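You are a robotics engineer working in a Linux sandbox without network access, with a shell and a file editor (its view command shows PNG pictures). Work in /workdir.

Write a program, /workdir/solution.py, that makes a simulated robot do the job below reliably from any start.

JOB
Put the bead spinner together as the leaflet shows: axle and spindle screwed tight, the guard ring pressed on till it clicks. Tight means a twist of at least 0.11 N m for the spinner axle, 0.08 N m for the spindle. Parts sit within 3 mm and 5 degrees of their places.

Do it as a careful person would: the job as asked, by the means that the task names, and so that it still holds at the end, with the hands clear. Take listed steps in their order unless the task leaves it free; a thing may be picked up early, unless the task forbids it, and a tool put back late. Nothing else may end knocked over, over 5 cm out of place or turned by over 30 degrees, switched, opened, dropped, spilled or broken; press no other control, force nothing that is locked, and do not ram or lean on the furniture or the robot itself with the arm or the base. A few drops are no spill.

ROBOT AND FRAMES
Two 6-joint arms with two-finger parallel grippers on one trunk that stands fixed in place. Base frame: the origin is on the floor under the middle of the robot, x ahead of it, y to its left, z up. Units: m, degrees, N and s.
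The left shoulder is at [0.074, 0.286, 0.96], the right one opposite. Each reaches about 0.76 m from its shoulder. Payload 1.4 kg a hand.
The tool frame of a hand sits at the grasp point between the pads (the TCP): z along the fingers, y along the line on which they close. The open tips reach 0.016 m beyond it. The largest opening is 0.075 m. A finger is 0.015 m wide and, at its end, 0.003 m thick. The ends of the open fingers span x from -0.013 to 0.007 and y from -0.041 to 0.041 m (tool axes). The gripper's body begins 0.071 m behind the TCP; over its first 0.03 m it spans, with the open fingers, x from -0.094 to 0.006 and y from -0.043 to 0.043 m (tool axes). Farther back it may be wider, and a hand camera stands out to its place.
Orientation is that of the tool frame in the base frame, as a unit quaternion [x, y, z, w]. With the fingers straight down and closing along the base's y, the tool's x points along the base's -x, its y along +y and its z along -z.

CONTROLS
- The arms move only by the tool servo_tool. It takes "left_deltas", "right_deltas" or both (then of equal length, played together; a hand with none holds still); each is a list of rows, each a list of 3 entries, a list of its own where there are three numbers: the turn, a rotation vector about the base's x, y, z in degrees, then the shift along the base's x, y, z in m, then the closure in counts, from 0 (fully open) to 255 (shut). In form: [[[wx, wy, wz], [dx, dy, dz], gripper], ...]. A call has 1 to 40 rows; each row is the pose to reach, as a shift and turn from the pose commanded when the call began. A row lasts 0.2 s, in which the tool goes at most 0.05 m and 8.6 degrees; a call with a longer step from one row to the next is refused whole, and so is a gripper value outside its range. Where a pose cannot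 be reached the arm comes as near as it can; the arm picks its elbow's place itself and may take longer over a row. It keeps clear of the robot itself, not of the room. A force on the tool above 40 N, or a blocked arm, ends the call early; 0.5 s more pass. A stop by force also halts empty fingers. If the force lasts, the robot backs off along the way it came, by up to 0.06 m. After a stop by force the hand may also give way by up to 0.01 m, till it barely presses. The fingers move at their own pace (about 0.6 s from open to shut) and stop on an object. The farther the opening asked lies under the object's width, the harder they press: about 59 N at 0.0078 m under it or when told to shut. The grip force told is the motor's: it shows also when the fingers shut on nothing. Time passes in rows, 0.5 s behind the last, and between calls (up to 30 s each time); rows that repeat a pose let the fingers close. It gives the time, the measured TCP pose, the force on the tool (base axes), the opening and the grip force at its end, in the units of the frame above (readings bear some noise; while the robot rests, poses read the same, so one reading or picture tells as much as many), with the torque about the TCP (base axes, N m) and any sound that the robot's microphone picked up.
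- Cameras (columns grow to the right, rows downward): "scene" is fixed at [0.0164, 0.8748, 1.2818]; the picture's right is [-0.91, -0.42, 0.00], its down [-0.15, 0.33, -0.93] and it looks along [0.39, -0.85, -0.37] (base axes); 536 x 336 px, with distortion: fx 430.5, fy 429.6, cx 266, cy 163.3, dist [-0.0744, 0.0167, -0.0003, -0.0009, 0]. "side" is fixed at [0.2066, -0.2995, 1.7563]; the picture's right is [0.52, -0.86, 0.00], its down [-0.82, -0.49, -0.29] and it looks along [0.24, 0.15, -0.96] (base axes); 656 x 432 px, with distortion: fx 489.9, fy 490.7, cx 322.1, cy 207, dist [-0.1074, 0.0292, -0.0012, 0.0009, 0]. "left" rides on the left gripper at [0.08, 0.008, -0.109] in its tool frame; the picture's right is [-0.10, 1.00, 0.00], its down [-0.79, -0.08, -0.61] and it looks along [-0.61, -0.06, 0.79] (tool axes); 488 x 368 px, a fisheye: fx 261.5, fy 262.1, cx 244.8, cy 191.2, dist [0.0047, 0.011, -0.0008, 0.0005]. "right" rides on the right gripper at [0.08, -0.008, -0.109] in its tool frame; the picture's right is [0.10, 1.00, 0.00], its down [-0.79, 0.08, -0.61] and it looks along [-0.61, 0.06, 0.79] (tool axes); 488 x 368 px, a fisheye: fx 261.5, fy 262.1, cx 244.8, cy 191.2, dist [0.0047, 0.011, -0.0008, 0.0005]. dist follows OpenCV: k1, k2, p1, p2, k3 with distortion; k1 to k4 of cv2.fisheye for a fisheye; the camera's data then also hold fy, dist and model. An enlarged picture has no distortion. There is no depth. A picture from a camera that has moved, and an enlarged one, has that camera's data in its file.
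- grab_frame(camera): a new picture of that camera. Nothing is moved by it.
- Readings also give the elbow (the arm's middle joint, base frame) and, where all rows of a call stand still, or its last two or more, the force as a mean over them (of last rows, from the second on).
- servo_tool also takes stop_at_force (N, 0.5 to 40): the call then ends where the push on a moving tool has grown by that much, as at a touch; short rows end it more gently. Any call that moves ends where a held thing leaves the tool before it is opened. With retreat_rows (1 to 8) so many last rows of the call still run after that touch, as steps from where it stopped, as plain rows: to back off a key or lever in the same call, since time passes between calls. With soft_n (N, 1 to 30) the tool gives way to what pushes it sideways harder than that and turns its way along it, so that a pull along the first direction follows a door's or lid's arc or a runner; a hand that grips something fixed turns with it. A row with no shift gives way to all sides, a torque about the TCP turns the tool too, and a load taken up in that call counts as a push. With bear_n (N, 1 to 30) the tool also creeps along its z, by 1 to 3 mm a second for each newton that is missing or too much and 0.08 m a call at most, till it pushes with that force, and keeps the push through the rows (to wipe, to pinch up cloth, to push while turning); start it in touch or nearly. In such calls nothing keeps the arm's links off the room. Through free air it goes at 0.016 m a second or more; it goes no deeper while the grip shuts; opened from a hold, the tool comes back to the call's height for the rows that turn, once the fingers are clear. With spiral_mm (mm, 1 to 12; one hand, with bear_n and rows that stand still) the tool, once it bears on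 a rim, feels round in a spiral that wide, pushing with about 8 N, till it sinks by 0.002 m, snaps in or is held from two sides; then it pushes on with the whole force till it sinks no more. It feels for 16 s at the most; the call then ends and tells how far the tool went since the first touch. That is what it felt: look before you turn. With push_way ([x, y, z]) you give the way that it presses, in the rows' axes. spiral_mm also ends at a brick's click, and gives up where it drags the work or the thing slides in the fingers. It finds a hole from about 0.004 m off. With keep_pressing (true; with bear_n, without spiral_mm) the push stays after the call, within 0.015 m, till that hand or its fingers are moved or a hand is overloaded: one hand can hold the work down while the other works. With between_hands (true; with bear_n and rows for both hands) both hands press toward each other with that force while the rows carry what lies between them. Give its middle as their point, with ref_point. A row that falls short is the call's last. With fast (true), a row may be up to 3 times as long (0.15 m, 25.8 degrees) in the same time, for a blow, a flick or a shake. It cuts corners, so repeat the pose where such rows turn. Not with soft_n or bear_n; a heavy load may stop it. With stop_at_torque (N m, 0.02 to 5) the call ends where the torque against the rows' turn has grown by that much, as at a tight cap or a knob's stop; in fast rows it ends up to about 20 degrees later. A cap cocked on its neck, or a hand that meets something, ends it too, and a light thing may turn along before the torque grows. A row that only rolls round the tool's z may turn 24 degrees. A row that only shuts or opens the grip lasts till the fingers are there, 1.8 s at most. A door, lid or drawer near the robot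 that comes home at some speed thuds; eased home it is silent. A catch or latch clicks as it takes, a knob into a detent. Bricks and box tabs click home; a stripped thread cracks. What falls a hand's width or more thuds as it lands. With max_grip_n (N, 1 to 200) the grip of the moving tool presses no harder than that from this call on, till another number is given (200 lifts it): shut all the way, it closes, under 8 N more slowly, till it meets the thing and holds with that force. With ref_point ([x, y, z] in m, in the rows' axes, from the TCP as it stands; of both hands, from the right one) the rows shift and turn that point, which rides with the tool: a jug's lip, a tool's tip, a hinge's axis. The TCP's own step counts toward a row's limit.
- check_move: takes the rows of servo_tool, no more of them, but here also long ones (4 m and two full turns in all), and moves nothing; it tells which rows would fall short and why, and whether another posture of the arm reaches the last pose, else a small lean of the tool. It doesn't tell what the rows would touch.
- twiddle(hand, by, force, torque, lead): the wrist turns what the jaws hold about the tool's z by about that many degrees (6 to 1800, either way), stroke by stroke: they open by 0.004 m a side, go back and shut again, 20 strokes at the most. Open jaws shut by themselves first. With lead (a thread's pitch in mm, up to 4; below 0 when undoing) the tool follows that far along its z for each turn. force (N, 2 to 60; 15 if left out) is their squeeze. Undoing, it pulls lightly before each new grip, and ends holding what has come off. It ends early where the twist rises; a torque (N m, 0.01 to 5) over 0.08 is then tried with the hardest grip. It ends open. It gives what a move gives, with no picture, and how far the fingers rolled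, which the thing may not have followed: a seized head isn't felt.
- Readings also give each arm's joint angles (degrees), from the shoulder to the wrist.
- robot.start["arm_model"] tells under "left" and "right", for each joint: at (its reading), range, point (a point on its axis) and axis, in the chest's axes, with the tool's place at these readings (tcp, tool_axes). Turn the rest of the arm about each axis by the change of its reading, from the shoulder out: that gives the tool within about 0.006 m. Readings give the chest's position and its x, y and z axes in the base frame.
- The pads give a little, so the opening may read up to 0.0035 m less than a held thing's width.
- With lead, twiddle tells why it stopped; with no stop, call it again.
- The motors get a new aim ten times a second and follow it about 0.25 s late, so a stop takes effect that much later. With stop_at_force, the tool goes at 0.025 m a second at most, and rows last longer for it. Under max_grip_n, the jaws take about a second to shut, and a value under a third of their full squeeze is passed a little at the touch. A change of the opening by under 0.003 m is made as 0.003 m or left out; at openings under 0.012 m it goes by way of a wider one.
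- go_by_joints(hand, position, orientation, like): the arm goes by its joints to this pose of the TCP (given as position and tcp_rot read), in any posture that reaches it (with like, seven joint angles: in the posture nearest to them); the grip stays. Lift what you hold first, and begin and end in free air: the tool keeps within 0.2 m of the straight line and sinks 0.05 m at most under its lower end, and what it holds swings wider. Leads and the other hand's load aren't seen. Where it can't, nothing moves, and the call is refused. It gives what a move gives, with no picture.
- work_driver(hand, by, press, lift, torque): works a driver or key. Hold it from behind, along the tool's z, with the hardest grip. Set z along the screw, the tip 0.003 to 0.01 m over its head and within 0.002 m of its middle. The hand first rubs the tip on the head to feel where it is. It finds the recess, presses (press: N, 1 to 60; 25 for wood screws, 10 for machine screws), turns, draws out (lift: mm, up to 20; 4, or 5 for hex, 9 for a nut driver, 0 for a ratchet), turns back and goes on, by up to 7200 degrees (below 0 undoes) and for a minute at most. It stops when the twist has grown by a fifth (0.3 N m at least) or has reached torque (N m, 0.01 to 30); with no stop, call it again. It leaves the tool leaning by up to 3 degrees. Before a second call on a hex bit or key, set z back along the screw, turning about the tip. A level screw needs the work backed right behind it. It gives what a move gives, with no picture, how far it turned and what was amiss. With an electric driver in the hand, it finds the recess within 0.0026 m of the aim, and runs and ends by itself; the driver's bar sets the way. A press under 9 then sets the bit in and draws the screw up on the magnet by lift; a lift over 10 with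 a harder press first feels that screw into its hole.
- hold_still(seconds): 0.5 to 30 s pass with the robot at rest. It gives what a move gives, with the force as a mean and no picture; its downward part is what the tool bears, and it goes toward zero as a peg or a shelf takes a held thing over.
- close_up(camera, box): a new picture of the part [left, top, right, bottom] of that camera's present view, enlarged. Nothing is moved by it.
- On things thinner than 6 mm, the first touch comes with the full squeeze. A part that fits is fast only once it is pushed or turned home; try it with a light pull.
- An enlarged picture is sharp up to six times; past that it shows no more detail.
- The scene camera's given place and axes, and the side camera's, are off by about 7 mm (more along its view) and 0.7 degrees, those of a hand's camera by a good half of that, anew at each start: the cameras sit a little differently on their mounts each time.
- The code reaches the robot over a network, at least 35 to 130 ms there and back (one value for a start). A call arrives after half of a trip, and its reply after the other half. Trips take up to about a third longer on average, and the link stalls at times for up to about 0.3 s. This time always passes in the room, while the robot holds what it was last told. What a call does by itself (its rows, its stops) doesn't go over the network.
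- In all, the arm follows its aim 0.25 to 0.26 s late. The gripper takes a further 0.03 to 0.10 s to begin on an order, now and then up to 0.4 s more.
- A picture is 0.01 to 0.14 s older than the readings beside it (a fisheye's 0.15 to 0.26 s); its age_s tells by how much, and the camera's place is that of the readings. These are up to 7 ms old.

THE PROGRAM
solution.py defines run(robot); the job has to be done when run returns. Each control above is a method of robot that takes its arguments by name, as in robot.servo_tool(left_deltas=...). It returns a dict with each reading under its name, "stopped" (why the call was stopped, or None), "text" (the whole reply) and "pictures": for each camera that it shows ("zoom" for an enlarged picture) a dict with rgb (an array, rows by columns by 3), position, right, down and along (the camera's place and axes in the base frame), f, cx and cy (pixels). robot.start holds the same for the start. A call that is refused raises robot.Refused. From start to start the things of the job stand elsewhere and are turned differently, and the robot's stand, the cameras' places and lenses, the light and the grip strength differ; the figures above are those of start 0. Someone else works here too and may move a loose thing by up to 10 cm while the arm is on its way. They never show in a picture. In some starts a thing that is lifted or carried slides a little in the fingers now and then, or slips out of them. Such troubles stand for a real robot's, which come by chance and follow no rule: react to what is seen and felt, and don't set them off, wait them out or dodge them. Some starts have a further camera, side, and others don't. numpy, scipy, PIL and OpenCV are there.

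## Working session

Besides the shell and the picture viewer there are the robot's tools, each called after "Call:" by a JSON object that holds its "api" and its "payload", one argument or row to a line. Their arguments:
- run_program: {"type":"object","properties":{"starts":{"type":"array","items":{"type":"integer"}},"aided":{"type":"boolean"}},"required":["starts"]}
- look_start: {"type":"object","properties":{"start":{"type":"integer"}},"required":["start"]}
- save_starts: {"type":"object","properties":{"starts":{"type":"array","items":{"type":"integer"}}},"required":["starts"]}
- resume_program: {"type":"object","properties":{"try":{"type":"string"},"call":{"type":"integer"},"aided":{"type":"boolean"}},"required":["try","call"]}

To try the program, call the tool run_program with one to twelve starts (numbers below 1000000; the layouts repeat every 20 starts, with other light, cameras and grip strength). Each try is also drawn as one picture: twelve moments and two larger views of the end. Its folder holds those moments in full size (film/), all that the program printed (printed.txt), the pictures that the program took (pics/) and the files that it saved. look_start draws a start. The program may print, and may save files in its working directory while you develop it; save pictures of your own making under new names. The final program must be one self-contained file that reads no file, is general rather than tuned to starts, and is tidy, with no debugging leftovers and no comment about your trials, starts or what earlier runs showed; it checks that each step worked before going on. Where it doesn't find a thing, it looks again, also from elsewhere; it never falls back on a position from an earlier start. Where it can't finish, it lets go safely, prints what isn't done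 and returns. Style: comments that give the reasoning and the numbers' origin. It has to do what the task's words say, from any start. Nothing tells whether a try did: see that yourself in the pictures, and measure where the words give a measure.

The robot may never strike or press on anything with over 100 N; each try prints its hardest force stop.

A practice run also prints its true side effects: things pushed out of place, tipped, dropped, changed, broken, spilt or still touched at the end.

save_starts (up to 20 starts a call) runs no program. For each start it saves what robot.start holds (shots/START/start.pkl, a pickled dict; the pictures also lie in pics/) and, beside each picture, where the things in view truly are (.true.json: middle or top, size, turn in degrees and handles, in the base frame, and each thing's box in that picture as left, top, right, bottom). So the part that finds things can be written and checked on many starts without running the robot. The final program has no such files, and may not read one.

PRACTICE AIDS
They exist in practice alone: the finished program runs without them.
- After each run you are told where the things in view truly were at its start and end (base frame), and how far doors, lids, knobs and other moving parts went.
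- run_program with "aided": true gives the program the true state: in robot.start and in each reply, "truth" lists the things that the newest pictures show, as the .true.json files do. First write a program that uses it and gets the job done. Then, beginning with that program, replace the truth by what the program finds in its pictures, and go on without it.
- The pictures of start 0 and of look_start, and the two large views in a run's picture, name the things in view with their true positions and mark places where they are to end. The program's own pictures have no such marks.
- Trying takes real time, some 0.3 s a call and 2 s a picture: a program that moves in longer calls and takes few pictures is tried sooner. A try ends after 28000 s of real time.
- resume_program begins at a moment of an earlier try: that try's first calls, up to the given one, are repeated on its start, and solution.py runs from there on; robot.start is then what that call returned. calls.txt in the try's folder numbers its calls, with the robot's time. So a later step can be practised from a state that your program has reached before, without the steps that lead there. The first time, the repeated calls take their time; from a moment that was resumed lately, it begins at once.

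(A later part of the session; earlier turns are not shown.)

```bash
cd /workdir; cat src/d_hands.py; cat src/c_parts.py
```

```text
# ---------------------------------------------------------------- knowing where the hands are

class Calibration:
    """A Kalman filter for what the joint readings lack, with the foot as its landmark.

    Each arm has six lasting joint offsets and six that come from play and change as the joint
    moves. The last three entries are the foot's x, y and yaw."""

    # Spreads in degrees. The tool is read much better in place than in direction, so the offsets
    # that tip it come with others that keep it where it is.
    LASTING = np.array([0.6, 0.5, 0.5, 0.9, 1.4, 2.5])
    TIPPING = np.array([-0.4, 1.25, -1.05, 1.45, 0, 0])
    PLAY = np.array([0.25, 0.2, 0.2, 0.3, 0.5, 0.8])
    FIRST = {"left": 0, "right": 12}

    def __init__(self):
        self.state = np.zeros(27)
        self.cov = np.diag(np.r_[self.LASTING, self.PLAY, self.LASTING, self.PLAY, 1, 1, 90] ** 2)
        for i in self.FIRST.values():
            self.cov[i:i + 6, i:i + 6] += np.outer(self.TIPPING, self.TIPPING)

    @property
    def foot(self):
        return pose([*self.state[24:26], TABLE], rot(Z, self.state[26]))

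    def error(self, side, play=1):
        i = self.FIRST[side]
        return self.state[i:i + 6] + play * self.state[i + 6:i + 12]

    def joints_moved(self, side, travel):
        i = np.arange(6) + self.FIRST[side] + 6
        keep = np.ones(27)
        keep[i] = np.exp(-travel / 3)
        self.state *= keep
        self.cov *= np.outer(keep, keep)
        self.cov[i, i] += self.PLAY ** 2 * (1 - keep[i] ** 2)

    def foot_may_have_moved(self, shift, turn):
        self.cov[24:, 24:] += np.diag([shift, shift, turn]) ** 2

    def foot_is_near(self, place):
        self.state[24:] = *place[:2, 3], bearing_of(place[:3, 0])
        self.cov[24:], self.cov[:, 24:] = 0, 0
        self.foot_may_have_moved(0.01, 4)

    def slopes(self, hand, place):
        """How a thing's place, as this hand sees it, hangs on the hand's joint errors."""
        slope, back = np.zeros((6, 27)), inv(hand.tool) @ place
        for j, i in enumerate(self.FIRST[hand.side] + np.arange(6)):
            nudged = chain(hand.side, hand.joints + 0.01 * np.eye(6)[j])[0]
            slope[:, i] = slope[:, i + 6] = -100 * difference(place, nudged @ back)
        return slope

    def foot_slopes(self, hand):
        slope = self.slopes(hand, self.foot)
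        slope[[0, 1, 5], [24, 25, 26]] = 1
        return slope

    def foot_spread(self, hand):
        """How far from its expected pose this hand may find the foot, generously."""
        slope = self.foot_slopes(hand)
        return 2 * slope @ self.cov @ slope.T + spread(1 * MM, 0.4)

    def observe(self, hand, fit):
        """Take in a fit of the foot, and move the fit along with the hand's new estimate."""
        before, slope = hand.tool, self.foot_slopes(hand)
        noise = np.linalg.inv(fit.information + fit.prior) + spread(0.2 * MM, 0.2)
        gap = difference(self.foot, fit.pose)
        if gap @ np.linalg.solve(slope @ self.cov @ slope.T + noise, gap) > 40:
            self.foot_may_have_moved(np.linalg.norm(gap[:2]), abs(gap[5]))
        gain = self.cov @ slope.T @ np.linalg.inv(slope @ self.cov @ slope.T + noise)
        self.state += gain @ gap
        self.cov -= gain @ slope @ self.cov
        fit.view.tool = hand.tool
        fit.pose = hand.tool @ inv(before) @ fit.pose


def eased(steps):
    """Shares of a way, one a row, that begin and end slowly with at most 1 / steps in a row."""
    n = max(1, int(np.ceil(1.3 * steps)))
    s = np.arange(1, n + 1) / n
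    return s - 0.3 * np.sin(2 * np.pi * s) / (2 * np.pi)


def straight(start, end, step=0.02, turn_step=5.0):
    d = difference(start, end)
    steps = max(np.linalg.norm(d[:3]) / step, np.linalg.norm(d[3:]) / turn_step)
    return [moved(start, s * d) for s in eased(steps)]


def arc(start, centre, degrees):
    """Poses of a turn about the upright through a point."""
    return [turned(start, rot(Z, s * degrees), centre) for s in eased(abs(degrees) / 8)]


def sweep(side, corners):
    """Poses on a way through these joint angles. Joints that turn evenly stay in their ranges."""
    way = [corners[0]] * 2
    for a, b in zip(corners, corners[1:]):
        probe = [chain(side, q)[0] for q in np.linspace(a, b, 7)]
        d = 6 * np.array([difference(*pair) for pair in zip(probe, probe[1:])]).reshape(-1, 2, 3)
        rows = (np.linalg.norm(d, axis=2).max(0) / [0.04, 7.5]).max()
        way += list(np.linspace(a, b, int(np.ceil(rows)) + 1)[1:])
    way += [corners[-1]] * 2
    return [chain(side, np.mean(way[i:i + 3], axis=0))[0] for i in range(len(way) - 2)]


def overhead(side, t, level):
    """Joint angles over a pose at this height, drawn back and tipped as far as the arm needs."""
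    up, back = raised(t, max(0.0, level - t[2, 3])), unit((ARM_BASE[side] - t[:3, 3]) * [1, 1, 0])
    for pull in np.arange(0, 0.3, 0.005):
        q = joints_for(side, shifted(up, pull * back))
        if q is not None and q[2] > JOINT_RANGE[2, 0]:
            return np.clip(q, *JOINT_RANGE.T)
    return joints_for(side, t)


# N m for a radian between a joint and its aim, measured by pressing on the table.
STIFFNESS = np.array([70, 70, 65, 9, 5.5, 4.5])


def lead(side, q, force, at):
    """How far the joints' aims must be ahead for a point of the tool to push with this force."""
    if np.linalg.norm(force) < 1e-6:
        return 0.0
    point = [carry(chain(side, q + d)[0], at) for d in np.r_[np.zeros((1, 6)), 0.01 * np.eye(6)]]
    return np.degrees((point[1:] - point[0]) @ force / np.radians(0.01) / STIFFNESS)


class Hand:
    """One arm with its gripper and camera. All poses are true ones, as far as they are known."""

    # A moving joint trails its aim by so many degrees.
    FRICTION = np.array([0.1, 0.38, 0.08, 0.18, 0.2, 0.15])

    def __init__(self, robot, side, calibration):
        self.robot, self.side, self.calibration = robot, side, calibration
        self.read, self.reply = None, robot.start
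        self.take(robot.start)
        picture = robot.start["pictures"][side]
        self.given_mount = self.mount = inv(chain(side, self.read)[0]) @ camera_pose(picture)
        self.tint = table_tint(picture["rgb"])
        self.mount_support = 0.0
        self.part, self.held = None, np.eye(4)         # what it carries, and its pose in the tool frame
        self.held_support = None                       # how well that pose was last seen
        self.closure = round(255 * max(0.0, 1 - self.opening / WIDEST))
        # A joint's aim is the angle wanted, plus its sag, its friction and the load it is to bear.
        self.aim, self.wanted, self.rows = self.read, self.read, []
        self.sag, self.slack, self.push = np.zeros(6), np.zeros(6), np.zeros(3)
        self.find_mount(picture)

    # -- readings

    def take(self, reply):
        self.reply, self.opening = reply, reply[self.side + "_gripper_width"]
        self.note(pose(reply[self.side + "_position"],
                       Rotation.from_quat(reply[self.side + "_tcp_rot"]).as_matrix()))

    def note(self, read_pose):
        read = joints_for(self.side, read_pose)
        if self.read is not None:
            self.calibration.joints_moved(self.side, np.maximum(abs(read - self.read) - 0.1, 0))
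        self.read = read

    @property
    def joints(self):
        return self.read + self.calibration.error(self.side)

    @property
    def tool(self):
        return chain(self.side, self.joints)[0]

    # -- the camera

    def find_mount(self, picture):
        """The fingers are in every picture; where they show tells how the camera really sits."""
        view = View(picture, self.tint, np.eye(4), self.given_mount, None)
        for depth in (0, -5 * MM, 5 * MM):
            fit = Fit(view, Fingers(self.opening), pose(depth * unit(-view.mount[:3, 3])),
                      spread(4 * MM, 0.3))
            if fit.support > self.mount_support:
                self.mount, self.mount_support = inv(fit.pose) @ self.given_mount, fit.support

    def picture(self, at=None, radius=0.0):
        """The whole view, or an enlarged one of what lies within the radius of a point."""
        if at is None:
            picture = self.robot.grab_frame(camera=self.side)["pictures"][self.side]
        else:
            lens = self.robot.start["pictures"][self.side]
            size = np.array(lens["rgb"].shape[1::-1])
            p = carry(inv(self.tool @ self.mount), at)
            half = np.clip(lens["f"] * radius / np.linalg.norm(p), 40, 150)
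            middle = np.clip(to_pixels(lens, p), half, size - half)
            corners = [int(v) for v in (*(middle - half), *(middle + half))]
            picture = self.robot.close_up(camera=self.side, box=corners)["pictures"]["zoom"]
        self.note(camera_pose(picture) @ inv(self.given_mount))
        return View(picture, self.tint, self.tool, self.mount, self.opening)

    # -- moving

    def queue(self, path, push=np.zeros(3), at=np.zeros(3)):
        """Add a row for each pose, in which that point of the tool pushes with that force."""
        change = push - self.push
        rising = int(np.ceil(np.linalg.norm(change) / 3))            # 3 N in a row
        error = self.calibration.error(self.side)
        way = [joints_for(self.side, t) for t in path + path[-1:] * (rising - len(path))]
        if any(q is None for q in way):
            raise Trouble(f"the {self.side} arm cannot reach there")
        for i, q in enumerate(way):
            travel, self.wanted = q - error - self.wanted, q - error
            trail = np.sign(travel) * self.FRICTION
            self.slack = trail + (self.slack - trail) * np.exp(-abs(travel) / 0.15)
            if i < rising:
                self.push = self.push + change / rising
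            self.rows.append((self.wanted + self.sag + self.slack + lead(self.side, q, self.push, at),
                              self.closure))

    def queue_grip(self, width):
        """Add a row that only opens or shuts; it lasts till the fingers are there. The gripper's
        motor shakes the joints free, so their aims must first lose the share for friction."""
        aim, self.slack = (self.rows[-1][0] if self.rows else self.aim) - self.slack, np.zeros(6)
        self.rows.append((aim, self.closure))
        self.closure = round(255 * (1 - width / WIDEST))
        self.rows.append((aim, self.closure))

    def play(self, **options):
        """Send the rows, within the limits of a row and of a call, and a last one to come to rest."""
        rows, self.rows = self.rows + self.rows[-1:], []
        poses, closures = [chain(self.side, self.aim)[0]], [None]
        for aim, closure in rows:
            last = poses[-1]
            d = difference(last, chain(self.side, aim)[0])
            n = int(max(np.linalg.norm(d[:3]) / 0.048, np.linalg.norm(d[3:]) / 8.4)) + 1
            poses += [moved(last, d * (i + 1) / n) for i in range(n)]
            closures += [closure] * n
        for first in range(0, len(poses) - 1, 40):
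            deltas = [self.row(poses[first], poses[i], closures[i])
                      for i in range(first + 1, min(first + 41, len(poses)))]
            self.take(self.robot.servo_tool(**{self.side + "_deltas": deltas}, **options))
            if self.reply["stopped"] or "out of reach" in self.reply["text"]:
                self.wanted, self.aim, self.sag, self.push = self.read, self.read, np.zeros(6), np.zeros(3)
                self.closure = deltas[0][2]
                raise Trouble(self.reply["stopped"] or f"the {self.side} arm fell short")
        self.aim = rows[-1][0]
        if "leant on" in self.reply["text"]:
            raise Trouble(f"the {self.side} arm touches something")

    @staticmethod
    def row(start, end, closure):
        d = difference(start, end)
        return [d[3:].tolist(), d[:3].tolist(), closure]

    @property
    def meant(self):
        """The pose that the tool was last sent to."""
        return chain(self.side, self.wanted + self.calibration.error(self.side))[0]

    def follow(self, path):
        """Go through poses in free air; what the tool then misses its pose by is put down to sag.
        Part of a small miss is chance, and is not worth correcting."""
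        self.queue(path)
        self.play()
        miss = self.wanted - self.read
        sag = self.sag + miss - 0.4 * np.clip(miss, -0.4, 0.4)
        # More than 2 degrees is no sag: after a stop, the robot's aim is not quite known.
        self.sag = np.clip(sag, -2, 2)
        self.aim = self.aim - (sag - self.sag)

    def press(self, path, force, at, slant=0.0):
        """Go through poses while a point of the tool pushes down so hard, and by a share of that ahead."""
        self.queue(path, force * (slant * np.cross(path[-1][:3, 1], Z) - Z), at)
        self.play()

    def lower(self, target, force, at, slant=0.0):
        """Go down to a pose, and only there begin to push: in free air, a push moves the tool aside."""
        self.queue(straight(self.meant, target, 3 * MM))
        self.press([target], force, at, slant)

    def go(self, target, step=0.02):
        self.follow(straight(self.meant, target, step))

    def settle(self, target, within=1.0 * MM, step=0.02):
        """Go to a pose and correct what the readings show to be left."""
        for _ in range(4):
            self.go(target, step)
            if np.linalg.norm(difference(self.tool, target)[:3] * [1, 1, 0.5]) < within:
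                break

    def open(self, width):
        """Take the load off where the tool has got to, and open."""
        self.queue([self.tool if self.push.any() else self.meant])
        self.queue_grip(width)
        self.play()

    def shut(self, squeeze):
        self.queue_grip(0)
        self.play(max_grip_n=squeeze)

    @property
    def is_holding(self):
        return self.closure == 255 and self.opening > 1.8 * MM       # shut on nothing, it reads 1 mm

    def holds(self, width):
        """Whether something this wide is gripped. The pads give, so the opening reads less."""
        return self.is_holding and width - 4 * MM < self.opening < width + 2 * MM

    def twist(self, readings):
        """The torque against a clockwise turn, friction included, as a mean of several readings."""
        replies = [self.reply] + [self.robot.hold_still(seconds=0.5) for _ in range(readings - 1)]
        return np.mean([reply[self.side + "_wrist_torque"][2] for reply in replies])


# ---------------------------------------------------------------- the parts

# Sizes in mm, as measured in enlarged pictures of the parts.
GREY, BRASS, DARK, PALE = "grey", "brass", "dark wood", "pale wood"
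FOOT = Block((162, 116, 20.5), DARK, [(-23, 7.25, BRASS), (63, 6.5, None)])
NEEDLE_HOLE = np.array([63, 0, 20.5]) * MM
RACK = Block((216, 44, 15), PALE)
PEG = Lathe([(0, 0, GREY), (4, 0, GREY), (4, 30, GREY), (0, 30, GREY)])
PEGS = np.array([-90, -48, -6]) * MM
AXLE = Lathe([(0, 0, GREY), (2.5, 0, GREY), (3, 0.6, GREY), (3, 8.5, BRASS), (11.5, 8.5, BRASS),
              (13, 9.4, BRASS), (13, 17.6, BRASS), (12, 19.8, BRASS), (6, 19.8, BRASS),
              (6, 22, BRASS), (3.85, 22, GREY), (3.85, 51.8, GREY), (2.3, 54.2, GREY), (0, 54.2, GREY)])
SPINDLE = Lathe([(0, 0, DARK), (11.4, 0, DARK), (12, 0.6, DARK), (12, 19.8, DARK), (7, 30.2, DARK),
                 (5.9, 67.8, DARK), (3.9, 72, DARK), (0, 72, DARK)])
BEARING = Lathe([(4.2, 0, GREY), (10.4, 0, GREY), (11, 0.6, GREY), (11, 6.4, GREY), (10.4, 7, GREY),
                 (9.36, 7, "red"), (5.93, 7, GREY), (4.2, 7, GREY)])
SLEEVE = Lathe([(4.2, 0, GREY), (7, 0, GREY), (7, 16, GREY), (4.7, 16, GREY), (4.2, 15.5, GREY)])
BOWL = Lathe([(r, z, PALE) for r, z in ((0, 0), (34, 0), (44.8, 5.3), (48.7, 13.3), (50, 17), (50, 33.8),
                                        (49.2, 34.6), (46.6, 34.6), (45.8, 33.8), (45.8, 20), (30, 8),
                                        (17, 8), (17, 46.8), (15.3, 48.5))]
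             + [(2.9, 48.5, GREY), (2.9, 58.4, GREY), (2.3, 59, GREY), (0, 59, GREY)])
RING = Lathe([(r, z, "teal") for r, z in ((50.5, 0), (53.5, 0), (53.5, 8.9), (52.2, 10.4), (39.5, 12),
                                          (39.5, 23.9), (35.9, 23.9), (35.9, 6.2), (50.5, 6.6))])
NEEDLE = Lathe([(r, z, "purple") for r, z in ((0, 0), (5, 0), (6, 1.6), (6, 44.4), (3.1, 50.5), (0, 50.5))])
# The needle's wire rises from the handle and bends toward +x through three eighths of a circle.
STEM = np.arange(51, 91.5)[:, None] * Z * MM
HOOK = np.array([(11.2, 0, 91.4) - 11.2 * rot(Y, a) @ X for a in range(5, 136, 5)]) * MM


class Fingers:
    """The outline of both fingertips as their own camera sees it, in the tool frame."""

    # From the back of one finger over its end to the swept edge of its pad; y from the pad.
    CORNERS = np.array([(7, 13.05, -30), (7, 6.44, -14), (7, 3.99, 0), (7, 2.38, 9), (7, 1.16, 15.3),
                        (7, 0, 15.3), (-5.3, 0, 15.3), (-12.76, 0, 8), (-22.63, 0, -5),
                        (-30.63, 0, -18)]) * MM
    middle, size = np.zeros(3), 0.09

    def __init__(self, opening):
        self.opening = opening

    def outline(self, eye, step):
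        pieces = []
        for side in (1, -1):
            corners = (self.CORNERS + self.opening / 2 * Y) * [1, side, 1]
            for a, b in zip(corners, corners[1:]):
                pieces.append((*line(a, b, side * unit(np.cross(b - a, eye - a)), step), GREY))
        return joined(pieces)
```

```bash
cd /workdir; cat src/f_bench.py; cat src/e_finding.py; cat dev/lab.py; cat dev/z1.py dev/z2.py
```

```text
# ---------------------------------------------------------------- the kit, and ways to hold it

def grip(point, lean, pad):
    """A part's pose in the tool frame when that point of the pads lies on this point of the part
    (both in mm) and the fingers lean so far from the part's axis."""
    return inv(pose(np.array(point) * MM, leaning(0, lean)) @ pose(-np.array(pad) * MM))


def across(height, width):
    """A hold on a lying part, as its width and grips: across it at this height, leaning either way."""
    return width, [pose(r=rot(Z, roll)) @ grip((0, 0, height), lean, (0, 0, 12))
                   for lean in range(50, 140, 10) for roll in (0, 180)]


def endwise(height, width, over):
    """A hold on a lying part that needs no room beside it: the tips pinch the two faces that lie about
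    this height, so far over its axis."""
    return width, [inv(pose(np.array([-over, 0, height]) * MM, np.c_[way * Y, way * Z, X]) @ pose(-TIP * Z))
                   for way in (1, -1)]


class Part:
    """A part of the kit, with its seat in the foot's frame, the ways (tilt, level) in which it may
    rest, its width in the grips in which it can be put in, and its slot in the rack; all in mm."""

    def __init__(self, name, shape, seat, rests, width, grips, holds=(), slot=None):
        self.name, self.shape, self.seat = name, shape, np.array(seat) * MM
        self.rests = [resting(shape, *rest) for rest in rests]
        self.width, self.grips = width * MM, grips
        self.opening = min(self.width + 18 * MM, 0.052)
        self.slot = slot and np.array(slot) * MM
        self.bulk, self.standoff = shape.surface(4 * MM)[0], 0.055
        # How to take it when it lies and has to be laid anew, with the fingers clear of the rest of it.
        self.holds = [(wide * MM, [held for held in some if not in_gripper(
            carry(held, shape.surface(1.5 * MM)[0]), (wide + 5) * MM, 1 * MM).any()]) for wide, some in holds]
        self.place = None              # its pose while it is loose and in no hand, if that is known
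        self.mounted, self.proud = False, 0.0
        self.threaded, self.fast = False, False        # fast: it can no longer be lifted off
        self.base = None               # the part to measure its place from, if not the foot


def kit():
    """The parts in the leaflet's order. Levels: 15 on the rack, 20.5 on the foot."""
    def bearing(name, seat, slot):
        # On the bare table only the very ends of the fingers can take it.
        return Part(name, BEARING, (-23, 0, seat), [(0, 0), (0, 15), (0, 25)], 22,
                    [grip((0, 0, 3.5), lean, (1, 0, 11)) for lean in (0, 10, 20, 30, 40)]
                    + [grip((0, 0, 5), lean, (2, 0, 14)) for lean in (0, 15, 30)], slot=(slot, 0, 25))

    # A lying axle only just balances on its collar; once moved, it tips onto its shaft.
    axle = Part("axle", AXLE, (-23, 0, 12), [(105, 0), (90, 0), (105, 20.5), (0, 12)], 7,
                [grip((0, 0, 40), lean, (0, 0, 9)) for lean in (25, 35, 45, 55)],
                [across(14.4, 26), across(32, 7.7), endwise(14.2, 12, 7.1)])
    # The sleeve is taken high up, for its pedestal in the rack is as wide as it is.
    sleeve = Part("sleeve", SLEEVE, (-23, 0, 41), [(0, 0), (0, 25), (90, 0), (90, 20.5)], 14,
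                  [grip((0, 0, 12.5), lean, (1, 0, 11)) for lean in (0, 10, 20, 30, 40)]
                  + [grip((0, 0, 8), 68, (0, 0, 12))], [across(8, 14), endwise(8, 16, -2)], (-48, 0, 25))
    bowl = Part("bowl", BOWL, (-23, 0, 34), [(0, 0)], 34,
                [grip((0, 0, 40), lean, (0, 0, 8)) for lean in (5, 15, 25, 35, 45)])
    ring = Part("guard ring", RING, (-23, 0, 62), [(0, 0)], 3.6,
                [grip((0, side * 37.7, 15.5), lean, (3.5, 0, 17.5))
                 for side in (1, -1) for lean in (5, 15, 25, 35, 45)])
    # The spindle lies on the table, so it is taken across and ends up in level fingers.
    spindle = Part("spindle", SPINDLE, (-23, 0, 82), [(97, 0), (97, 20.5)], 12.8,
                   [grip((0, 0, 50), lean, (0, 0, 11.5)) for lean in (70, 73, 76)],
                   [across(44, 13.3), across(12, 24), across(58, 12.4)])
    spindle.base, axle.threaded, spindle.threaded = ring, True, True
    needle = Part("needle", NEEDLE, (63, 0, 5), [(90, 0), (90, 20.5), (0, 4)], 12,
                  [grip((0, 0, 38), lean, (0, 0, 11)) for lean in (15, 30, 45, 55)]
                  + [grip((0, 0, 38), 57, (-2, 0, 13.5))], [across(25, 12)], (81, 0, 4))
    # The fingers must pass the hook, whichever way it points.
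    needle.bulk = np.vstack([needle.bulk, STEM] + [HOOK[::4] @ rot(Z, a) for a in range(0, 360, 20)])
    needle.opening, needle.standoff = 0.056, 0.085
    return (axle, bearing("first bearing", 34, -90), sleeve, bearing("second bearing", 57, -6), bowl,
            ring, spindle, needle)


# ---------------------------------------------------------------- choosing poses

@functools.cache
def gripper(opening):
    """Points on the fingers, the gripper's body, the wrist and the camera, in the tool frame."""
    plate = np.array([(x, y, z) for z in np.linspace(FINGER_Z[0], TIP, 17)
                      for sweep_x in [np.interp(z, FINGER_Z, FINGER_SWEEP)]
                      for x in np.linspace(sweep_x, FINGER_EDGE, int((FINGER_EDGE - sweep_x) / 0.006) + 2)
                      for y in (0, np.interp(z, FINGER_Z, FINGER_BACK))]) + opening / 2 * Y
    solids = [((-0.094, -0.045, -0.14), (0.006, 0.045, -0.066)),
              ((-0.08, -0.035, -0.2), (-0.01, 0.035, -0.14)),
              ((0.006, -0.022, -0.124), (0.094, 0.022, -0.094))]
    return np.vstack([plate, plate * [1, -1, 1]] + [box(*np.array(s), 0.012) for s in solids])


def all_round(place, turns=range(-180, 180, 10)):
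    """A part's pose, turned about the part's own axis."""
    return [place @ pose(r=rot(Z, turn)) for turn in turns]


class Space:
    """What is in the way, as a cloud of points, and how hard the hand is to push down there."""

    # The front of the robot's own platform, with the margin that the robot keeps from it.
    PLATFORM = box(np.array([0.16, -0.44, 0.72]), np.array([0.175, 0.44, 0.84]), 8 * MM)
    FAR = 0.03

    def __init__(self, clouds, push, shunned):
        self.tree, self.push, self.shunned = cKDTree(np.vstack([self.PLATFORM, *clouds])), push, shunned

    def distance(self, points):
        return min(self.FAR, self.tree.query(points, distance_upper_bound=self.FAR)[0].min())

    def clearance(self, tool, opening):
        """How far the hand stays from things and from the table, which the tips may come near."""
        points = gripper(round(opening, 3))
        placed = carry(tool, points)
        over_table = (placed[:, 2] - TABLE + 3 * MM * (points[:, 2] > 0.008)).min()
        return over_table if over_table < 4 * MM else min(over_table, self.distance(placed))

    def cost(self, side, tool, opening, rise=0.0):
        """What speaks against a pose and the way up from it: joints near their limits, things near
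        the hand, a soft arm, and earlier failures. Points are about 4 mm apart, so anything nearer may be touching."""
        room = joint_room(side, tool)
        if room > 2 and rise:
            room = min(room, joint_room(side, raised(tool, rise)) + 3)
        gap = self.clearance(tool, opening) if room > 2 else 0
        if gap < 4 * MM:
            return np.inf
        # An aim more than about 0.125 m ahead of the tool counts as a blocked arm.
        q = joints_for(side, tool)
        ahead = np.linalg.norm((chain(side, q + lead(side, q, -self.push * Z, PAD))[0] - tool)[:3, 3])
        failures = sum(side == arm and np.linalg.norm(difference(tool, there) / np.repeat([0.1, 25], 3)) < 1
                       for arm, there in self.shunned)
        return (np.exp((2 - room) / 10) + 1.5 * np.exp((4 * MM - gap) / (5 * MM)) + (ahead / 0.075) ** 3
                + 0.4 * failures)

    def ways(self, side, places, held, opening, rise=0.0):
        """(cost, tool pose) for a part in one grip at each of these places."""
        return [(self.cost(side, place @ inv(held), opening, rise), place @ inv(held)) for place in places]

    def longest_stroke(self, sides, place, grips, opening, most, rise=0.055, apart_from=None):
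        """The best clockwise stroke about a standing part: (cost, side, first tool pose, degrees).
        Another hand's pose may be given; the arms then need 65 degrees between their headings."""
        strokes = []
        for side, held in itertools.product(sides, grips):
            costs, tools = zip(*self.ways(side, all_round(pose(place[:3, 3])), held, opening, rise))
            if apart_from is not None:
                costs = [cost if ARM_SIGN[side] * (bearing_of(tool[:3, 2]) - bearing_of(apart_from[:3, 2])) > 65
                         else np.inf for cost, tool in zip(costs, tools)]
            for first, steps in itertools.product(range(len(costs)), range(3, most // 10 + 1)):
                if steps <= first:
                    strokes.append((max(costs[first - steps:first + 1]) + 1.2 * most / (10 * steps),
                                    side, tools[first], 10 * steps))
        return cheapest(strokes, "no arm has room to turn it" if apart_from is None else None)


def cheapest(options, lack=None):
    """The option whose first entry, its cost, is least; Trouble or None if none is possible."""
    best = min(options, key=lambda option: option[0], default=[np.inf])
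    if np.isfinite(best[0]):
        return best
    if lack:
        raise Trouble(lack)


def lookouts(side, point, turn, distance):
    """Tool poses from which a point shows in the half of the picture that the fingers leave free,
    the steepest first."""
    axes = [leaning(bearing_of(point - ARM_BASE[side]) + turn, lean) for lean in range(0, 60, 5)]
    tools = [pose(point - r @ ([0.08, 0, -0.109] + distance * rot(Y, -19) @ Z), r) for r in axes]
    return [tool for tool in tools if joint_room(side, tool) > 5 and tool[0, 3] > 0.2]


PARKED = {"left": pose([0.22, 0.42, 0.98], leaning(30, 0)),
          "right": pose([0.22, -0.42, 0.98], leaning(-30, 0))}
OTHER = {"left": "right", "right": "left"}
ACROSS = range(-30, 40, 10)       # how far the fingers may be tipped across a lying part


# ---------------------------------------------------------------- finding things on the table

def plan_grid(cell):
    """The part of the table's plane that the arms can work on."""
    return np.stack(np.meshgrid(np.arange(0.15, 0.78, cell), np.arange(-0.6, 0.46, cell), TABLE,
                                indexing="ij"), -1)[:, :, 0]


CELL = 2 * MM
PLAN = plan_grid(CELL)


def resting(shape, tilt=0, level=0):
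    """A shape over the origin, tipped toward +x, that rests so many mm above the table."""
    r = rot(Y, tilt)
    low = (shape.surface(CELL)[0] @ r[2]).min()
    return pose((TABLE + level * MM - low) * Z - r @ shape.middle * [1, 1, 0], r)


def squared(shape, place):
    """A turned part's pose without the roll about its own axis, which no picture shows: a
    standing one is set upright, and a lying one gets its x downward."""
    if isinstance(shape, Block):
        return pose(place[:3, 3], rot(Z, bearing_of(place[:3, 0])))
    axis = place[:3, 2]
    r = np.eye(3) if axis[2] > 0.9 else rot(Z, bearing_of(axis)) @ rot(Y, angle(axis, Z))
    return pose(carry(place, shape.middle) - r @ shape.middle, r)


def at_rest(shape, rest, place):
    """A resting pose, moved to lie under this pose and turned to its heading."""
    heading = bearing_of(place[:3, 2]) if rest[2, 2] < 0.9 else 0
    return pose(carry(place, shape.middle) * [1, 1, 0], rot(Z, heading)) @ rest


def settled(shape, rests, place):
    """The nearest pose in which a turned part can really rest."""
    ends = np.array([[0, 0, 0], shape.height * Z])
    return min((at_rest(shape, rest, place) for rest in rests),
               key=lambda rest: np.abs(carry(rest, ends) - carry(place, ends)).sum())


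def stencils(shape, rest):
    """For each colour of a resting shape, a filter that answers to that colour where the shape
    has it from above, and to its lack around the shape; and the mean height of what shows."""
    p, colours = shape.surface(CELL / 2)
    p = carry(rest, p)
    order, half = np.argsort(p[:, 2]), int(shape.size / 2 / CELL) + 6
    top = np.full((2 * half + 1,) * 2, -1)
    top[tuple(np.round(p[order, :2] / CELL).astype(int).T + half)] = order
    away = distance_transform_edt(top < 0)
    around = (away > 1.5) & (away < 4.5)
    masks = {colour: (top >= 0) & (colours[top] == colour) for colour in set(colours)}
    return ({colour: np.float32(mask / mask.sum() - 0.8 * around / around.sum())
             for colour, mask in masks.items() if mask.sum() > 15}, p[top[top >= 0], 2].mean())


def sightings(view, shape, rest, others, count=3):
    """The likeliest places of a shape that rests so, by its colours, as (score, pose)."""
    filters, level = stencils(shape, rest)
    uv, mask = view.pixels(PLAN + (level - TABLE) * Z), view.without(others)
    maps = {colour: sample(np.float32(likeness(view.features, colour) * mask), uv, cv2.BORDER_CONSTANT)
            for colour in filters}
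    headings = [0] if isinstance(shape, Lathe) and rest[2, 2] > 0.9 else range(0, 360, 12)
    scores = []
    for heading in headings:
        scores.append(0)
        for colour, kernel in filters.items():
            spin = cv2.getRotationMatrix2D((len(kernel) // 2,) * 2, heading, 1)
            scores[-1] += cv2.filter2D(maps[colour], -1, cv2.warpAffine(kernel, spin, kernel.shape))
    best, found = np.max(scores, axis=0) / len(filters), []
    for _ in range(count):
        i, j = np.unravel_index(best.argmax(), best.shape)
        if best[i, j] < 0.12:
            break
        heading = headings[np.argmax([score[i, j] for score in scores])]
        found.append((best[i, j], pose(PLAN[i, j] * [1, 1, 0], rot(Z, heading)) @ rest))
        best[np.linalg.norm(PLAN - PLAN[i, j], axis=2) < 0.6 * shape.size] = 0
    return found


def rest_spread(shape, place, shift, rise):
    """How far off a resting part may be: mostly along the table, and in its heading."""
    upright = isinstance(shape, Lathe) and place[2, 2] > 0.9
    return spread([shift, shift, rise], [1, 1, 0.01 if upright else min(8, 2 * shift / MM)])


def search(views, shape, rests, others=(), possible=lambda shape, place: True, rise=2 * MM):
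    """The best fit of a shape in any of the views, with its merit; None if nothing is like it."""
    seen = [(score, place, view) for view in views for rest in rests
            for score, place in sightings(view, shape, rest, others) if possible(shape, place)]
    fits = []
    for score, place, view in sorted(seen, key=lambda s: -s[0])[:8]:
        fit = Fit(view, shape, place, rest_spread(shape, place, 4 * MM + rise, rise))
        fit.merit = (fit.support + score) / 2 * ramp(fit.count, 8, 24)
        fits.append(fit)
    return max(fits, key=lambda fit: fit.merit, default=None)


HOOK_TURNS = np.arange(0, 360, 1.5)


def hook_scores(view, place):
    """For each turn of the needle's hook from the x axis of its handle's pose, the mm of wire that
    it accounts for. Polished wire has no colour of its own: it is a thin line unlike both its sides."""
    image, pixel = np.log(view.rgb + 12), view.pixel_size(carry(place, HOOK[0])) / MM
    shifts = np.stack(np.meshgrid(*[np.arange(-3, 3.1, 0.2)] * 2), -1).reshape(-1, 2) / pixel
    doubt = 0.2 * ((shifts * pixel) ** 2).sum(1)

    def worth(points, weight):
        uv = view.pixels(points)
        along = np.gradient(uv, axis=0)
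        across = unit(along)[:, None, ::-1] * [1, -1] * 1.1 / pixel
        mid, *sides = (sample(image, uv[:, None] + shifts + k * across) for k in (0, -1, 1))
        a, b = (mid - side for side in sides)
        ridge = np.sqrt(np.maximum((a * b).sum(2), 0))
        length = np.linalg.norm(along, axis=1) * pixel * weight * view.shows(points)
        return length @ (ridge / np.hypot(ridge, 0.2) - 0.3)

    stem = carry(place, STEM)
    stem_worth, near_stem = worth(stem[-20:], 1) - doubt, cKDTree(view.pixels(stem))
    scores = []
    for turn in HOOK_TURNS:
        hook = carry(place @ pose(r=rot(Z, turn)), HOOK)
        apart = ramp(near_stem.query(view.pixels(hook))[0] * pixel, 0.6, 1.4)
        scores.append((worth(hook, apart) + stem_worth).max() - stem_worth.max())
    return np.array(scores)


def clutter(views, known):
    """Points on whatever else stands on the table, and the table's front and left edges.

    Space is free where some view sees the green top through it. What is never seen free counts
    as 85 mm high, like the tallest parts of the other kit, and rises toward the middle of a wide
    patch as a leaning leaflet does."""
    cell, heights = 6 * MM, np.arange(0, 0.09, 0.01)
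    grid = plan_grid(cell)
    free = np.zeros((len(heights), *grid.shape[:2]), bool)
    for view in views:
        green = (likeness(view.features, "table") > 0.3) & (view.rgb[..., 1] > 25)
        clear = cv2.erode(np.float32(green | (view.without(known) == 0)), np.ones((4, 4)))
        near = np.linalg.norm(grid - view.camera[:3, 3], axis=2) < 0.56
        for layer, height in zip(free, heights):
            layer |= near & (sample(clear, view.pixels(grid + height * Z), cv2.BORDER_CONSTANT) > 0.5)
    top = grid[cv2.morphologyEx(np.uint8(free[0]), cv2.MORPH_OPEN, np.ones((5, 5))) > 0]
    front, left = np.percentile(top[:, 0], 1), np.percentile(top[:, 1], 99.5)
    tall = np.maximum(0.085, 1.3 * cell * distance_transform_edt(~free[0]))
    height = np.where(free.any(0), heights[free.argmax(0)], tall)
    height *= (grid[..., 0] > front + 0.02) & (grid[..., 1] < left - 0.02)
    height = cv2.dilate(height, np.ones((3, 3)))       # views that disagree eat into a thing
    lowest_beside = cv2.erode(height, np.ones((3, 3)))
    points = [grid[(z <= height) & (z > lowest_beside - cell) & (height > 0)] + z * Z
              for z in np.arange(cell, 0.27, cell)]
    return np.vstack(points), front, left


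# ---- development helpers
import pickle,time,sys,os,traceback
np.set_printoptions(precision=2,suppress=True,linewidth=170)
def overlay(fits,scale=1,gamma=0.8,view=None):
    v=view or fits[0].view;im=cv2.resize((255*(v.lens['rgb']/255.)**gamma).astype(np.uint8),None,fx=scale,fy=scale,interpolation=cv2.INTER_CUBIC)
    for k,f in enumerate(fits):
        p,uv,n,c=f.outline()
        if len(p)<2: continue
        g,ok=f.edges(uv,n,c,3)
        for u,o,gg in zip(uv,ok,g):
            x,y=(int(round(t)) for t in (u+.5)*scale-.5)
            cv2.rectangle(im,(x,y),(x+1,y+1),(0,255,255) if o and abs(gg)<1.3 else (255,0,255),-1)
        cv2.putText(im,'%.2f/%d'%(f.support,f.count),(30,28+14*k),0,0.45,(255,255,0),1)
    return im
NPIC=[0];SPY=[]
def keep(im,tag=''):
    im=np.ascontiguousarray(im);cv2.putText(im,tag,(30,14),0,0.45,(255,255,0),1);cv2.imwrite('o%03d.jpg'%NPIC[0],im[...,::-1]);NPIC[0]+=1;return NPIC[0]-1
def mm(d): return np.round(np.array(d)*([1e3]*3+[1]*3)[:len(d)],1)
def log(*a):
    if SPY:
        with open('log.txt','a') as f: print('%4d %6.1f'%(SPY[0].n,SPY[0].t),*a,file=f)
class Spy:
    """wraps the robot: remembers truths and texts"""
    def __init__(s,robot,n=0): SPY[:]=[s];s._r=robot;s.start=robot.start;s.Refused=robot.Refused;s.truth={};s._see(robot.start);s.f=open('replies.txt','w');s.t=robot.start.get('t',0);s.n=n
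    def _see(s,r):
        seen={}
        for t in r.get('truth') or []: seen.setdefault(t['name'],[]).append(t)
        s.truth.update(seen);s.seen=seen
    def __getattr__(s,n):
        def call(**k):
            s.n+=1;r=getattr(s._r,n)(**k)
            if r.get('truth'): s._see(r)
            s.t=r.get('t',s.t)
            s.f.write('--- %d %s %s\n%s\n'%(s.n,n,{a:(b if 'deltas' not in a else (len(b),np.round(b[-1][0],1),np.round(np.array(b[-1][1])*1e3,1),b[-1][2])) for a,b in k.items()},r['text'][:1500]));s.f.flush()
            odd=[l for l in r['text'].split('\n') if not l.startswith(('left_','right_','chest','t:','left joints','right joints','stops so far'))]
            if odd and n in('servo_tool','hold_still'): log('SAID',' | '.join(odd)[:250])
            return r
        return call
def tell(*names):
    r=SPY[0]
    return ' '.join('T:%s %s y%d t%d z%s'%(n[-6:],t['centre'][:2],t['yaw'],t['tilt'],t['foot_top_z'][0]) for n in names for t in r.seen.get(n,[]))
SHAPES={k:v for k,v in list(globals().items()) if k.isupper() and hasattr(v,'outline')}
def shape_name(sh): return next((k for k,v in SHAPES.items() if v is sh),type(sh).__name__)
class Pk(pickle.Pickler):
    def persistent_id(s,o):
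        if isinstance(o,Spy): return 'robot'
        if isinstance(o,type) and o.__name__ in globals() and globals()[o.__name__] is o: return 'class:'+o.__name__
        if hasattr(o,'outline') and not isinstance(o,type) and shape_name(o) in SHAPES: return shape_name(o)
class Upk(pickle.Unpickler):
    def persistent_load(s,k): return (SPY[0] if SPY else None) if k=='robot' else globals()[k[6:]] if k.startswith('class:') else SHAPES[k]
def save(o,path,mode='wb'):
    with open(path,mode) as f: Pk(f).dump(o)
def restore(path):
    with open(path,'rb') as f: return Upk(f).load()
def dump(job,name):
    r=SPY[0];save(dict(job=job,start=r.start,n=r.n),'job_%s.pkl'%name);log('DUMP',name)
def undump(robot,path):
    r=Spy(robot);d=restore(path);r.start=d['start'];r.n=d['n'];fresh={p.name:p for p in kit()}
    for p in d['job'].parts: p.__dict__.update({k:v for k,v in fresh[p.name].__dict__.items() if k not in('place','mounted','proud','fast','base')});p.base=fresh[p.name].base and d['job'].ring
    return d['job']
def record(f,tag):
    if not SPY: return
    v=f.view;k=keep(overlay([f]),tag)
    save(dict(lens=v.lens,tint=v.tint,tool=v.tool,mount=v.mount,opening=v.opening,shape=f.shape,guess=f.guess,spread=np.linalg.inv(f.prior),covers=f.covers,pose=f.pose,support=f.support,truth=SPY[0].seen,tag=tag),'fit%03d.pkl'%k)
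    log('  o%03d'%k,tag,'%.2f/%d s%.1f'%(f.support,f.count,f.surprise),mm(difference(f.guess,f.pose)))
def wrap_method(cls,name,after):
    old=getattr(cls,name)
    def new(s,*a,**k):
        r=old(s,*a,**k);after(s,r,*a,**k);return r
    setattr(cls,name,new)
wrap_method(Bench,'look',lambda s,f,hand,shape,*a,**k:record(f,hand.side[0]+' '+shape_name(shape)))
wrap_method(Calibration,'observe',lambda s,r,hand,f:record(f,hand.side[0]+' sight'))
def _found(s,r,views):
    log('FOUND foot',mm(s.foot[:3,3])[:2],round(s.calibration.state[26]),'rack',None if s.rack is None else mm(s.rack[:3,3])[:2],*['%s %s'%(p.name[-6:],None if p.place is None else (*np.int32(mm(carry(p.place,p.shape.middle))).tolist(),int(bearing_of(p.place[:3,2])),int(angle(p.place[:3,2],Z)))) for p in s.parts if not p.mounted])
    if SPY: save(dict(views=views,job=s,truth=SPY[0].truth),'survey%d.pkl'%s.surveys)
wrap_method(Bench,'find_all',_found)
def _plan(s,r,side,part,tool,*a,**k): log('AT',part.name,side,'hd %d lean %d room %d'%(bearing_of(-tool[:3,0]+tool[:3,2]),angle(tool[:3,2],-Z),joint_room(side,tool)),'miss',mm(difference(r[0].tool,r[0].meant))[:3])
wrap_method(Bench,'approach',_plan)
def _insp(s,r,part,hand=None): log('INSPECTED',part.name,mm(carry(part.place,part.shape.middle)),int(bearing_of(part.place[:3,2])),int(angle(part.place[:3,2],Z)),tell(TRUE[part.name]))
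wrap_method(Bench,'inspect',_insp)
wrap_method(Hand,'shut',lambda s,r,*a:log('shut',s.side,s.opening))
wrap_method(Hand,'twist',lambda s,r,n:log('twist',n,round(r,2),tell('spinner axle' if s.opening>.02 else 'spindle'),tell('spinner foot' if s.opening>.02 else 'spinner bowl')))
def _press(s,r,path,force,at,slant=0):
    if s.part: log('press',force,'short',mm(carry(s.tool,at)-carry(path[-1],at)))
wrap_method(Hand,'press',_press)
TRUE={'axle':'spinner axle','first bearing':'ball bearing','second bearing':'ball bearing','sleeve':'spacer sleeve','bowl':'spinner bowl','guard ring':'guard ring','spindle':'spindle','needle':'beading needle'}
wrap_method(Bench,'confirm',lambda s,r,hand,part,proud:log('CONFIRMED',part.name,tell(TRUE[part.name],'spinner foot')))
wrap_method(Job,'see_hook',lambda s,r:log('HOOK',round(r,1),'world',round(wrap(r+bearing_of(s.place(s.needle)[:3,0])),1),tell('beading needle','spinner foot')))
wrap_method(Job,'next_needle_move',lambda s,r,h:log('MOVE',r[0],'lean',round(angle(r[1][:3,2],-Z)),r[2:]))
_attempt=Job.attempt
def attempt(s,action,*a):
    def spy(*a):
        try: action(*a)
        except (Trouble,s.robot.Refused) as e: log('TROUBLE',e,[(f.name,f.lineno) for f in traceback.extract_tb(e.__traceback__)][1:]);raise
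    return _attempt(s,spy,*a)
Job.attempt=attempt
def drive(job,first=0,last=99,only=None):
    for i,(name,step) in enumerate(job.steps()):
        if first<=i<=last and (only is None or i in only):
            dump(job,str(i));log('STEP',i,name)
            if not job.do(step): print('FAILED',name);break
    dump(job,'end')
    for hand in job.hands.values(): job.attempt(job.park,hand)
def _play(s,r,**k):
    if np.linalg.norm(s.push)>3 and not s.part and s.closure<255: log('push',np.round(s.push,1),'felt',s.reply[s.side+'_wrist_force'],'short',mm(difference(s.meant,s.tool)),'lead',mm([np.linalg.norm((chain(s.side,s.aim)[0]-chain(s.side,s.read)[0])[:3,3])]),tell('guard ring'))
wrap_method(Hand,'play',_play)
_hs=hook_scores
def hook_scores(view,place):
    r=_hs(view,place);b=HOOK_TURNS[r.argmax()];log('hookview',b,round(r.max(),1),round(r[abs(wrap(HOOK_TURNS-b))>25].max(),1),'hd',round(bearing_of(view.tool[:3,1])-90));return r
def run(robot): drive(Job(Spy(robot)))

def run(robot):
    job=undump(robot,'/workdir/runs/045_start17/job_end.pkl')
    drive(job,8,9)
```

```bash
cd /workdir; cat lg.sh; ls runs | tail -20; ./lg.sh 051_start14 . 200 | awk '/STEP 6/,0' | head -90
```

```text
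#!/bin/bash
# lg.sh RUN_startS [pattern] : log without pictures
grep -v "SAID stops so far: [0-9]*$" /workdir/runs/$1/log.txt | grep -E "${2:-.}" | cut -c1-${3:-200}
049_start4
049_start5
049_start8
049_start9
050_start100
050_start101
050_start102
050_start103
050_start104
050_start105
050_start106
050_start107
050_start108
050_start8
051_start13
051_start14
051_start15
051_start16
051_start18
051_start9
 257  519.3 STEP 6 set the bowl on
 262  532.7   o066 l BOWL 0.86/314 s2.2 [ 4.1  0.3 -4.4  0.1  1.5 -0. ]
 264  534.5   o067 l BOWL 0.82/322 s1.4 [-0.2  0.8 -0.6 -0.1  1.2 -0. ]
 268  539.7 AT bowl left hd -49 lean 45 room 63 miss [-1.4  0.8 -0.1]
 269  541.7 shut left 0.0331
 271  544.2   o068 l BOWL 0.87/294 s2.1 [-2.5 -0.2 -0.2  0.4  1.5  0.2]
 273  548.2   o069 l sight 0.92/109 s1.2 [ 0.8 -1.6 -0.1  0.2  0.3 -0.2]
 274  548.2   o070 l BOWL 0.86/301 s0.4 [ 0.  -0.1  0.2 -0.1 -0.3  0. ]
 276  549.8   o071 l Stack 0.71/326 s1.3 [ 0.9  0.2 -0.6 -0.1  0.5  0. ]
 281  558.0 press 1.5 short [ 1.  -1.4  3.9]
 282  561.0 press 1.5 short [ 12.  -10.5  23.8]
 286  565.1   o072 l BOWL 0.07/201 s1.1 [-4.7 -0.9  1.4 -0.1 -0.2  0. ]
 286  565.1 TROUBLE the bowl is not where it should be [('set_bowl', 1822), ('mount', 1713), ('leave', 1719), ('new', 2082), ('confirm', 1670), ('lose', 1491)]
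 289  570.6   o073 l sight 0.69/146 s1.8 [-1.7  2.7 -0.4 -0.5  0.  -0.1]
 291  576.1   o074 l sight 0.74/89 s1.5 [ 0.4 -1.5 -1.5 -0.1 -0.2  0.1]
 293  580.1   o075 l sight 0.68/63 s2.0 [ 0.4 -0.1  0.1 -0.8  0.1  0.3]
 296  590.1   o076 r sight 0.83/96 s1.0 [ 0.2  0.5 -0.2  0.   0.   0. ]
 298  593.7   o077 r sight 0.71/130 s1.5 [ 0.5 -0.2 -0.5  0.3  0.2  0.2]
 300  598.1   o078 r sight 0.90/50 s1.6 [ 0.8  0.9 -1.1  0.3  0.1 -0. ]
 300  598.1 FOUND foot [506.1 -85.9] -92 rack [ 461.7 -277.6] bowl (501, -605, 769, 0, 0) d ring (380, 98, 752, 0, 0) pindle (355, -77, 749, 122, 96) needle (547, -279, 769, 0, 0)
 304  616.4   o079 r BOWL 0.15/324 s2.0 [ -1.8 -12.7   1.8   0.1  -0.6  -0. ]
 304  616.4 TROUBLE the bowl is not where it should be [('set_bowl', 1822), ('mount', 1706), ('holder_of', 1692), ('fetch', 1556), ('take', 1494), ('new', 2082), ('approach', 1481), ('lose', 1491)]
 310  631.5   o080 l sight 0.91/135 s1.2 [-1.2 -0.9  0.   0.2 -0.4  0.3]
 312  633.9   o081 l sight 0.70/116 s0.5 [ 0.2  0.1 -0.1 -0.  -0.1 -0.1]
 315  643.9   o082 r sight 0.79/94 s0.8 [ 1.1  1.2 -0.1 -0.1  0.1  0.1]
 317  649.3   o083 r sight 0.72/151 s1.5 [-0.1 -0.7 -0.1  0.3  0.1  0. ]
 319  653.5   o084 r sight 0.61/114 s1.4 [ 0.3  0.4 -0.5  0.3  0.1  0. ]
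 319  653.5 FOUND foot [505.8 -86. ] -92 rack [ 462.2 -278. ] bowl (651, -214, 769, 0, 0) d ring (379, 97, 752, 0, 0) pindle (351, -79, 749, 122, 96) needle (547, -281, 769, 0, 0)
 324  678.6 SAID stopped in row 2 (right hand): the arm was blocked (hand on something outside); the commanded pose is now the measured one
 324  678.6 TROUBLE stopped in row 2 (right hand): the arm was blocked (hand on something outside); the commanded pose is now the measured one [('set_bowl', 1822), ('mount', 1706), ('holder_of', 1692)
 328  689.9   o085 l sight 0.61/109 s1.2 [ 0.8  1.7 -0.8 -0.4  0.1 -0.2]
 330  695.3   o086 l sight 0.91/127 s1.1 [ 2.5  0.5 -0.5 -0.2  0.1  0.1]
 332  697.7   o087 l sight 0.61/110 s1.5 [-0.8  0.5 -0.  -0.3 -0.1  0.6]
 335  707.5   o088 r sight 0.72/71 s0.9 [ 1.2  1.1 -0.  -0.1  0.3  0.3]
 337  712.9   o089 r sight 0.80/143 s1.4 [ 0.2 -0.5 -0.3  0.3 -0.   0. ]
 339  715.4   o090 r sight 0.63/131 s1.2 [ 0.2  0.2 -0.5  0.3  0.1 -0.1]
 339  715.4 FOUND foot [504.7 -85.2] -92 rack [ 461.4 -277. ] bowl (512, -618, 769, 0, 0) d ring (384, 97, 752, 0, 0) pindle (354, -77, 749, 122, 96) needle (545, -280, 769, 0, 0)
 345  740.8   o091 r BOWL 0.15/313 s1.7 [-7.  -2.9 -2.1 -0.8  0.6 -0. ]
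 345  740.8 TROUBLE the bowl is not where it should be [('set_bowl', 1822), ('mount', 1706), ('holder_of', 1692), ('fetch', 1556), ('take', 1494), ('new', 2082), ('approach', 1481), ('lose', 1491)]
 349  751.1   o092 l sight 0.70/145 s1.4 [-0.1 -1.4 -0.3 -0.4  0.  -0.3]
 351  755.7   o093 l sight 0.73/89 s0.9 [ 0.5 -0.4 -0.7 -0.  -0.2  0.1]
 353  760.1   o094 l sight 0.71/63 s1.1 [ 0.8 -0.4 -0.5 -0.3  0.2 -0.2]
 356  770.2   o095 r sight 0.81/96 s0.9 [ 0.4  0.8 -0.3  0.1 -0.   0.1]
 358  773.8   o096 r sight 0.77/134 s1.2 [ 0.6 -0.1 -0.3  0.2  0.1  0.2]
 360  778.4   o097 r sight 0.98/51 s1.5 [ 0.9  0.8 -1.1  0.3 -0.  -0.1]
 360  778.4 FOUND foot [505.7 -85.1] -92 rack [ 462.2 -277. ] bowl (497, -612, 769, 0, 0) d ring (379, 96, 752, 0, 0) pindle (355, -76, 749, 121, 96) needle (547, -278, 769, 0, 0)
 365  805.6   o098 r BOWL 0.19/332 s1.4 [ 3.2 -4.1  2.9 -0.2 -0.6  0. ]
 365  805.6 TROUBLE the bowl is not where it should be [('set_bowl', 1822), ('mount', 1706), ('holder_of', 1692), ('fetch', 1556), ('take', 1494), ('new', 2082), ('approach', 1481), ('lose', 1491)]
 371  821.5   o099 l sight 0.92/133 s0.9 [ 1.3  0.8 -0.2 -0.2  0.2 -0.3]
 373  824.0   o100 l sight 0.76/118 s1.3 [ 1.1 -1.  -1.  -0.3  0.1 -0. ]
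 376  833.1   o101 r sight 0.81/94 s0.4 [-0.4 -0.1 -0.   0.  -0.1  0. ]
 378  836.7   o102 r sight 0.71/152 s1.5 [-0.2 -0.8 -0.1  0.3  0.1  0.1]
 380  841.2   o103 r sight 0.62/113 s1.2 [ 0.1  0.1 -0.3  0.3 -0.  -0. ]
 380  841.2 FOUND foot [507.  -85.5] -92 rack [ 463.1 -277.5] bowl (586, -16, 769, 0, 0) d ring (380, 100, 752, 0, 0) pindle (356, -76, 749, 122, 96) needle (548, -278, 769, 0, 0)
 384  865.0   o104 r BOWL 0.16/267 s2.4 [ 8.8 -8.5  3.8  0.6  0.8 -0. ]
 384  865.0 TROUBLE the bowl is not where it should be [('set_bowl', 1822), ('mount', 1706), ('holder_of', 1692), ('fetch', 1556), ('take', 1494), ('new', 2082), ('approach', 1481), ('lose', 1491)]
 385  867.2 DUMP end
```

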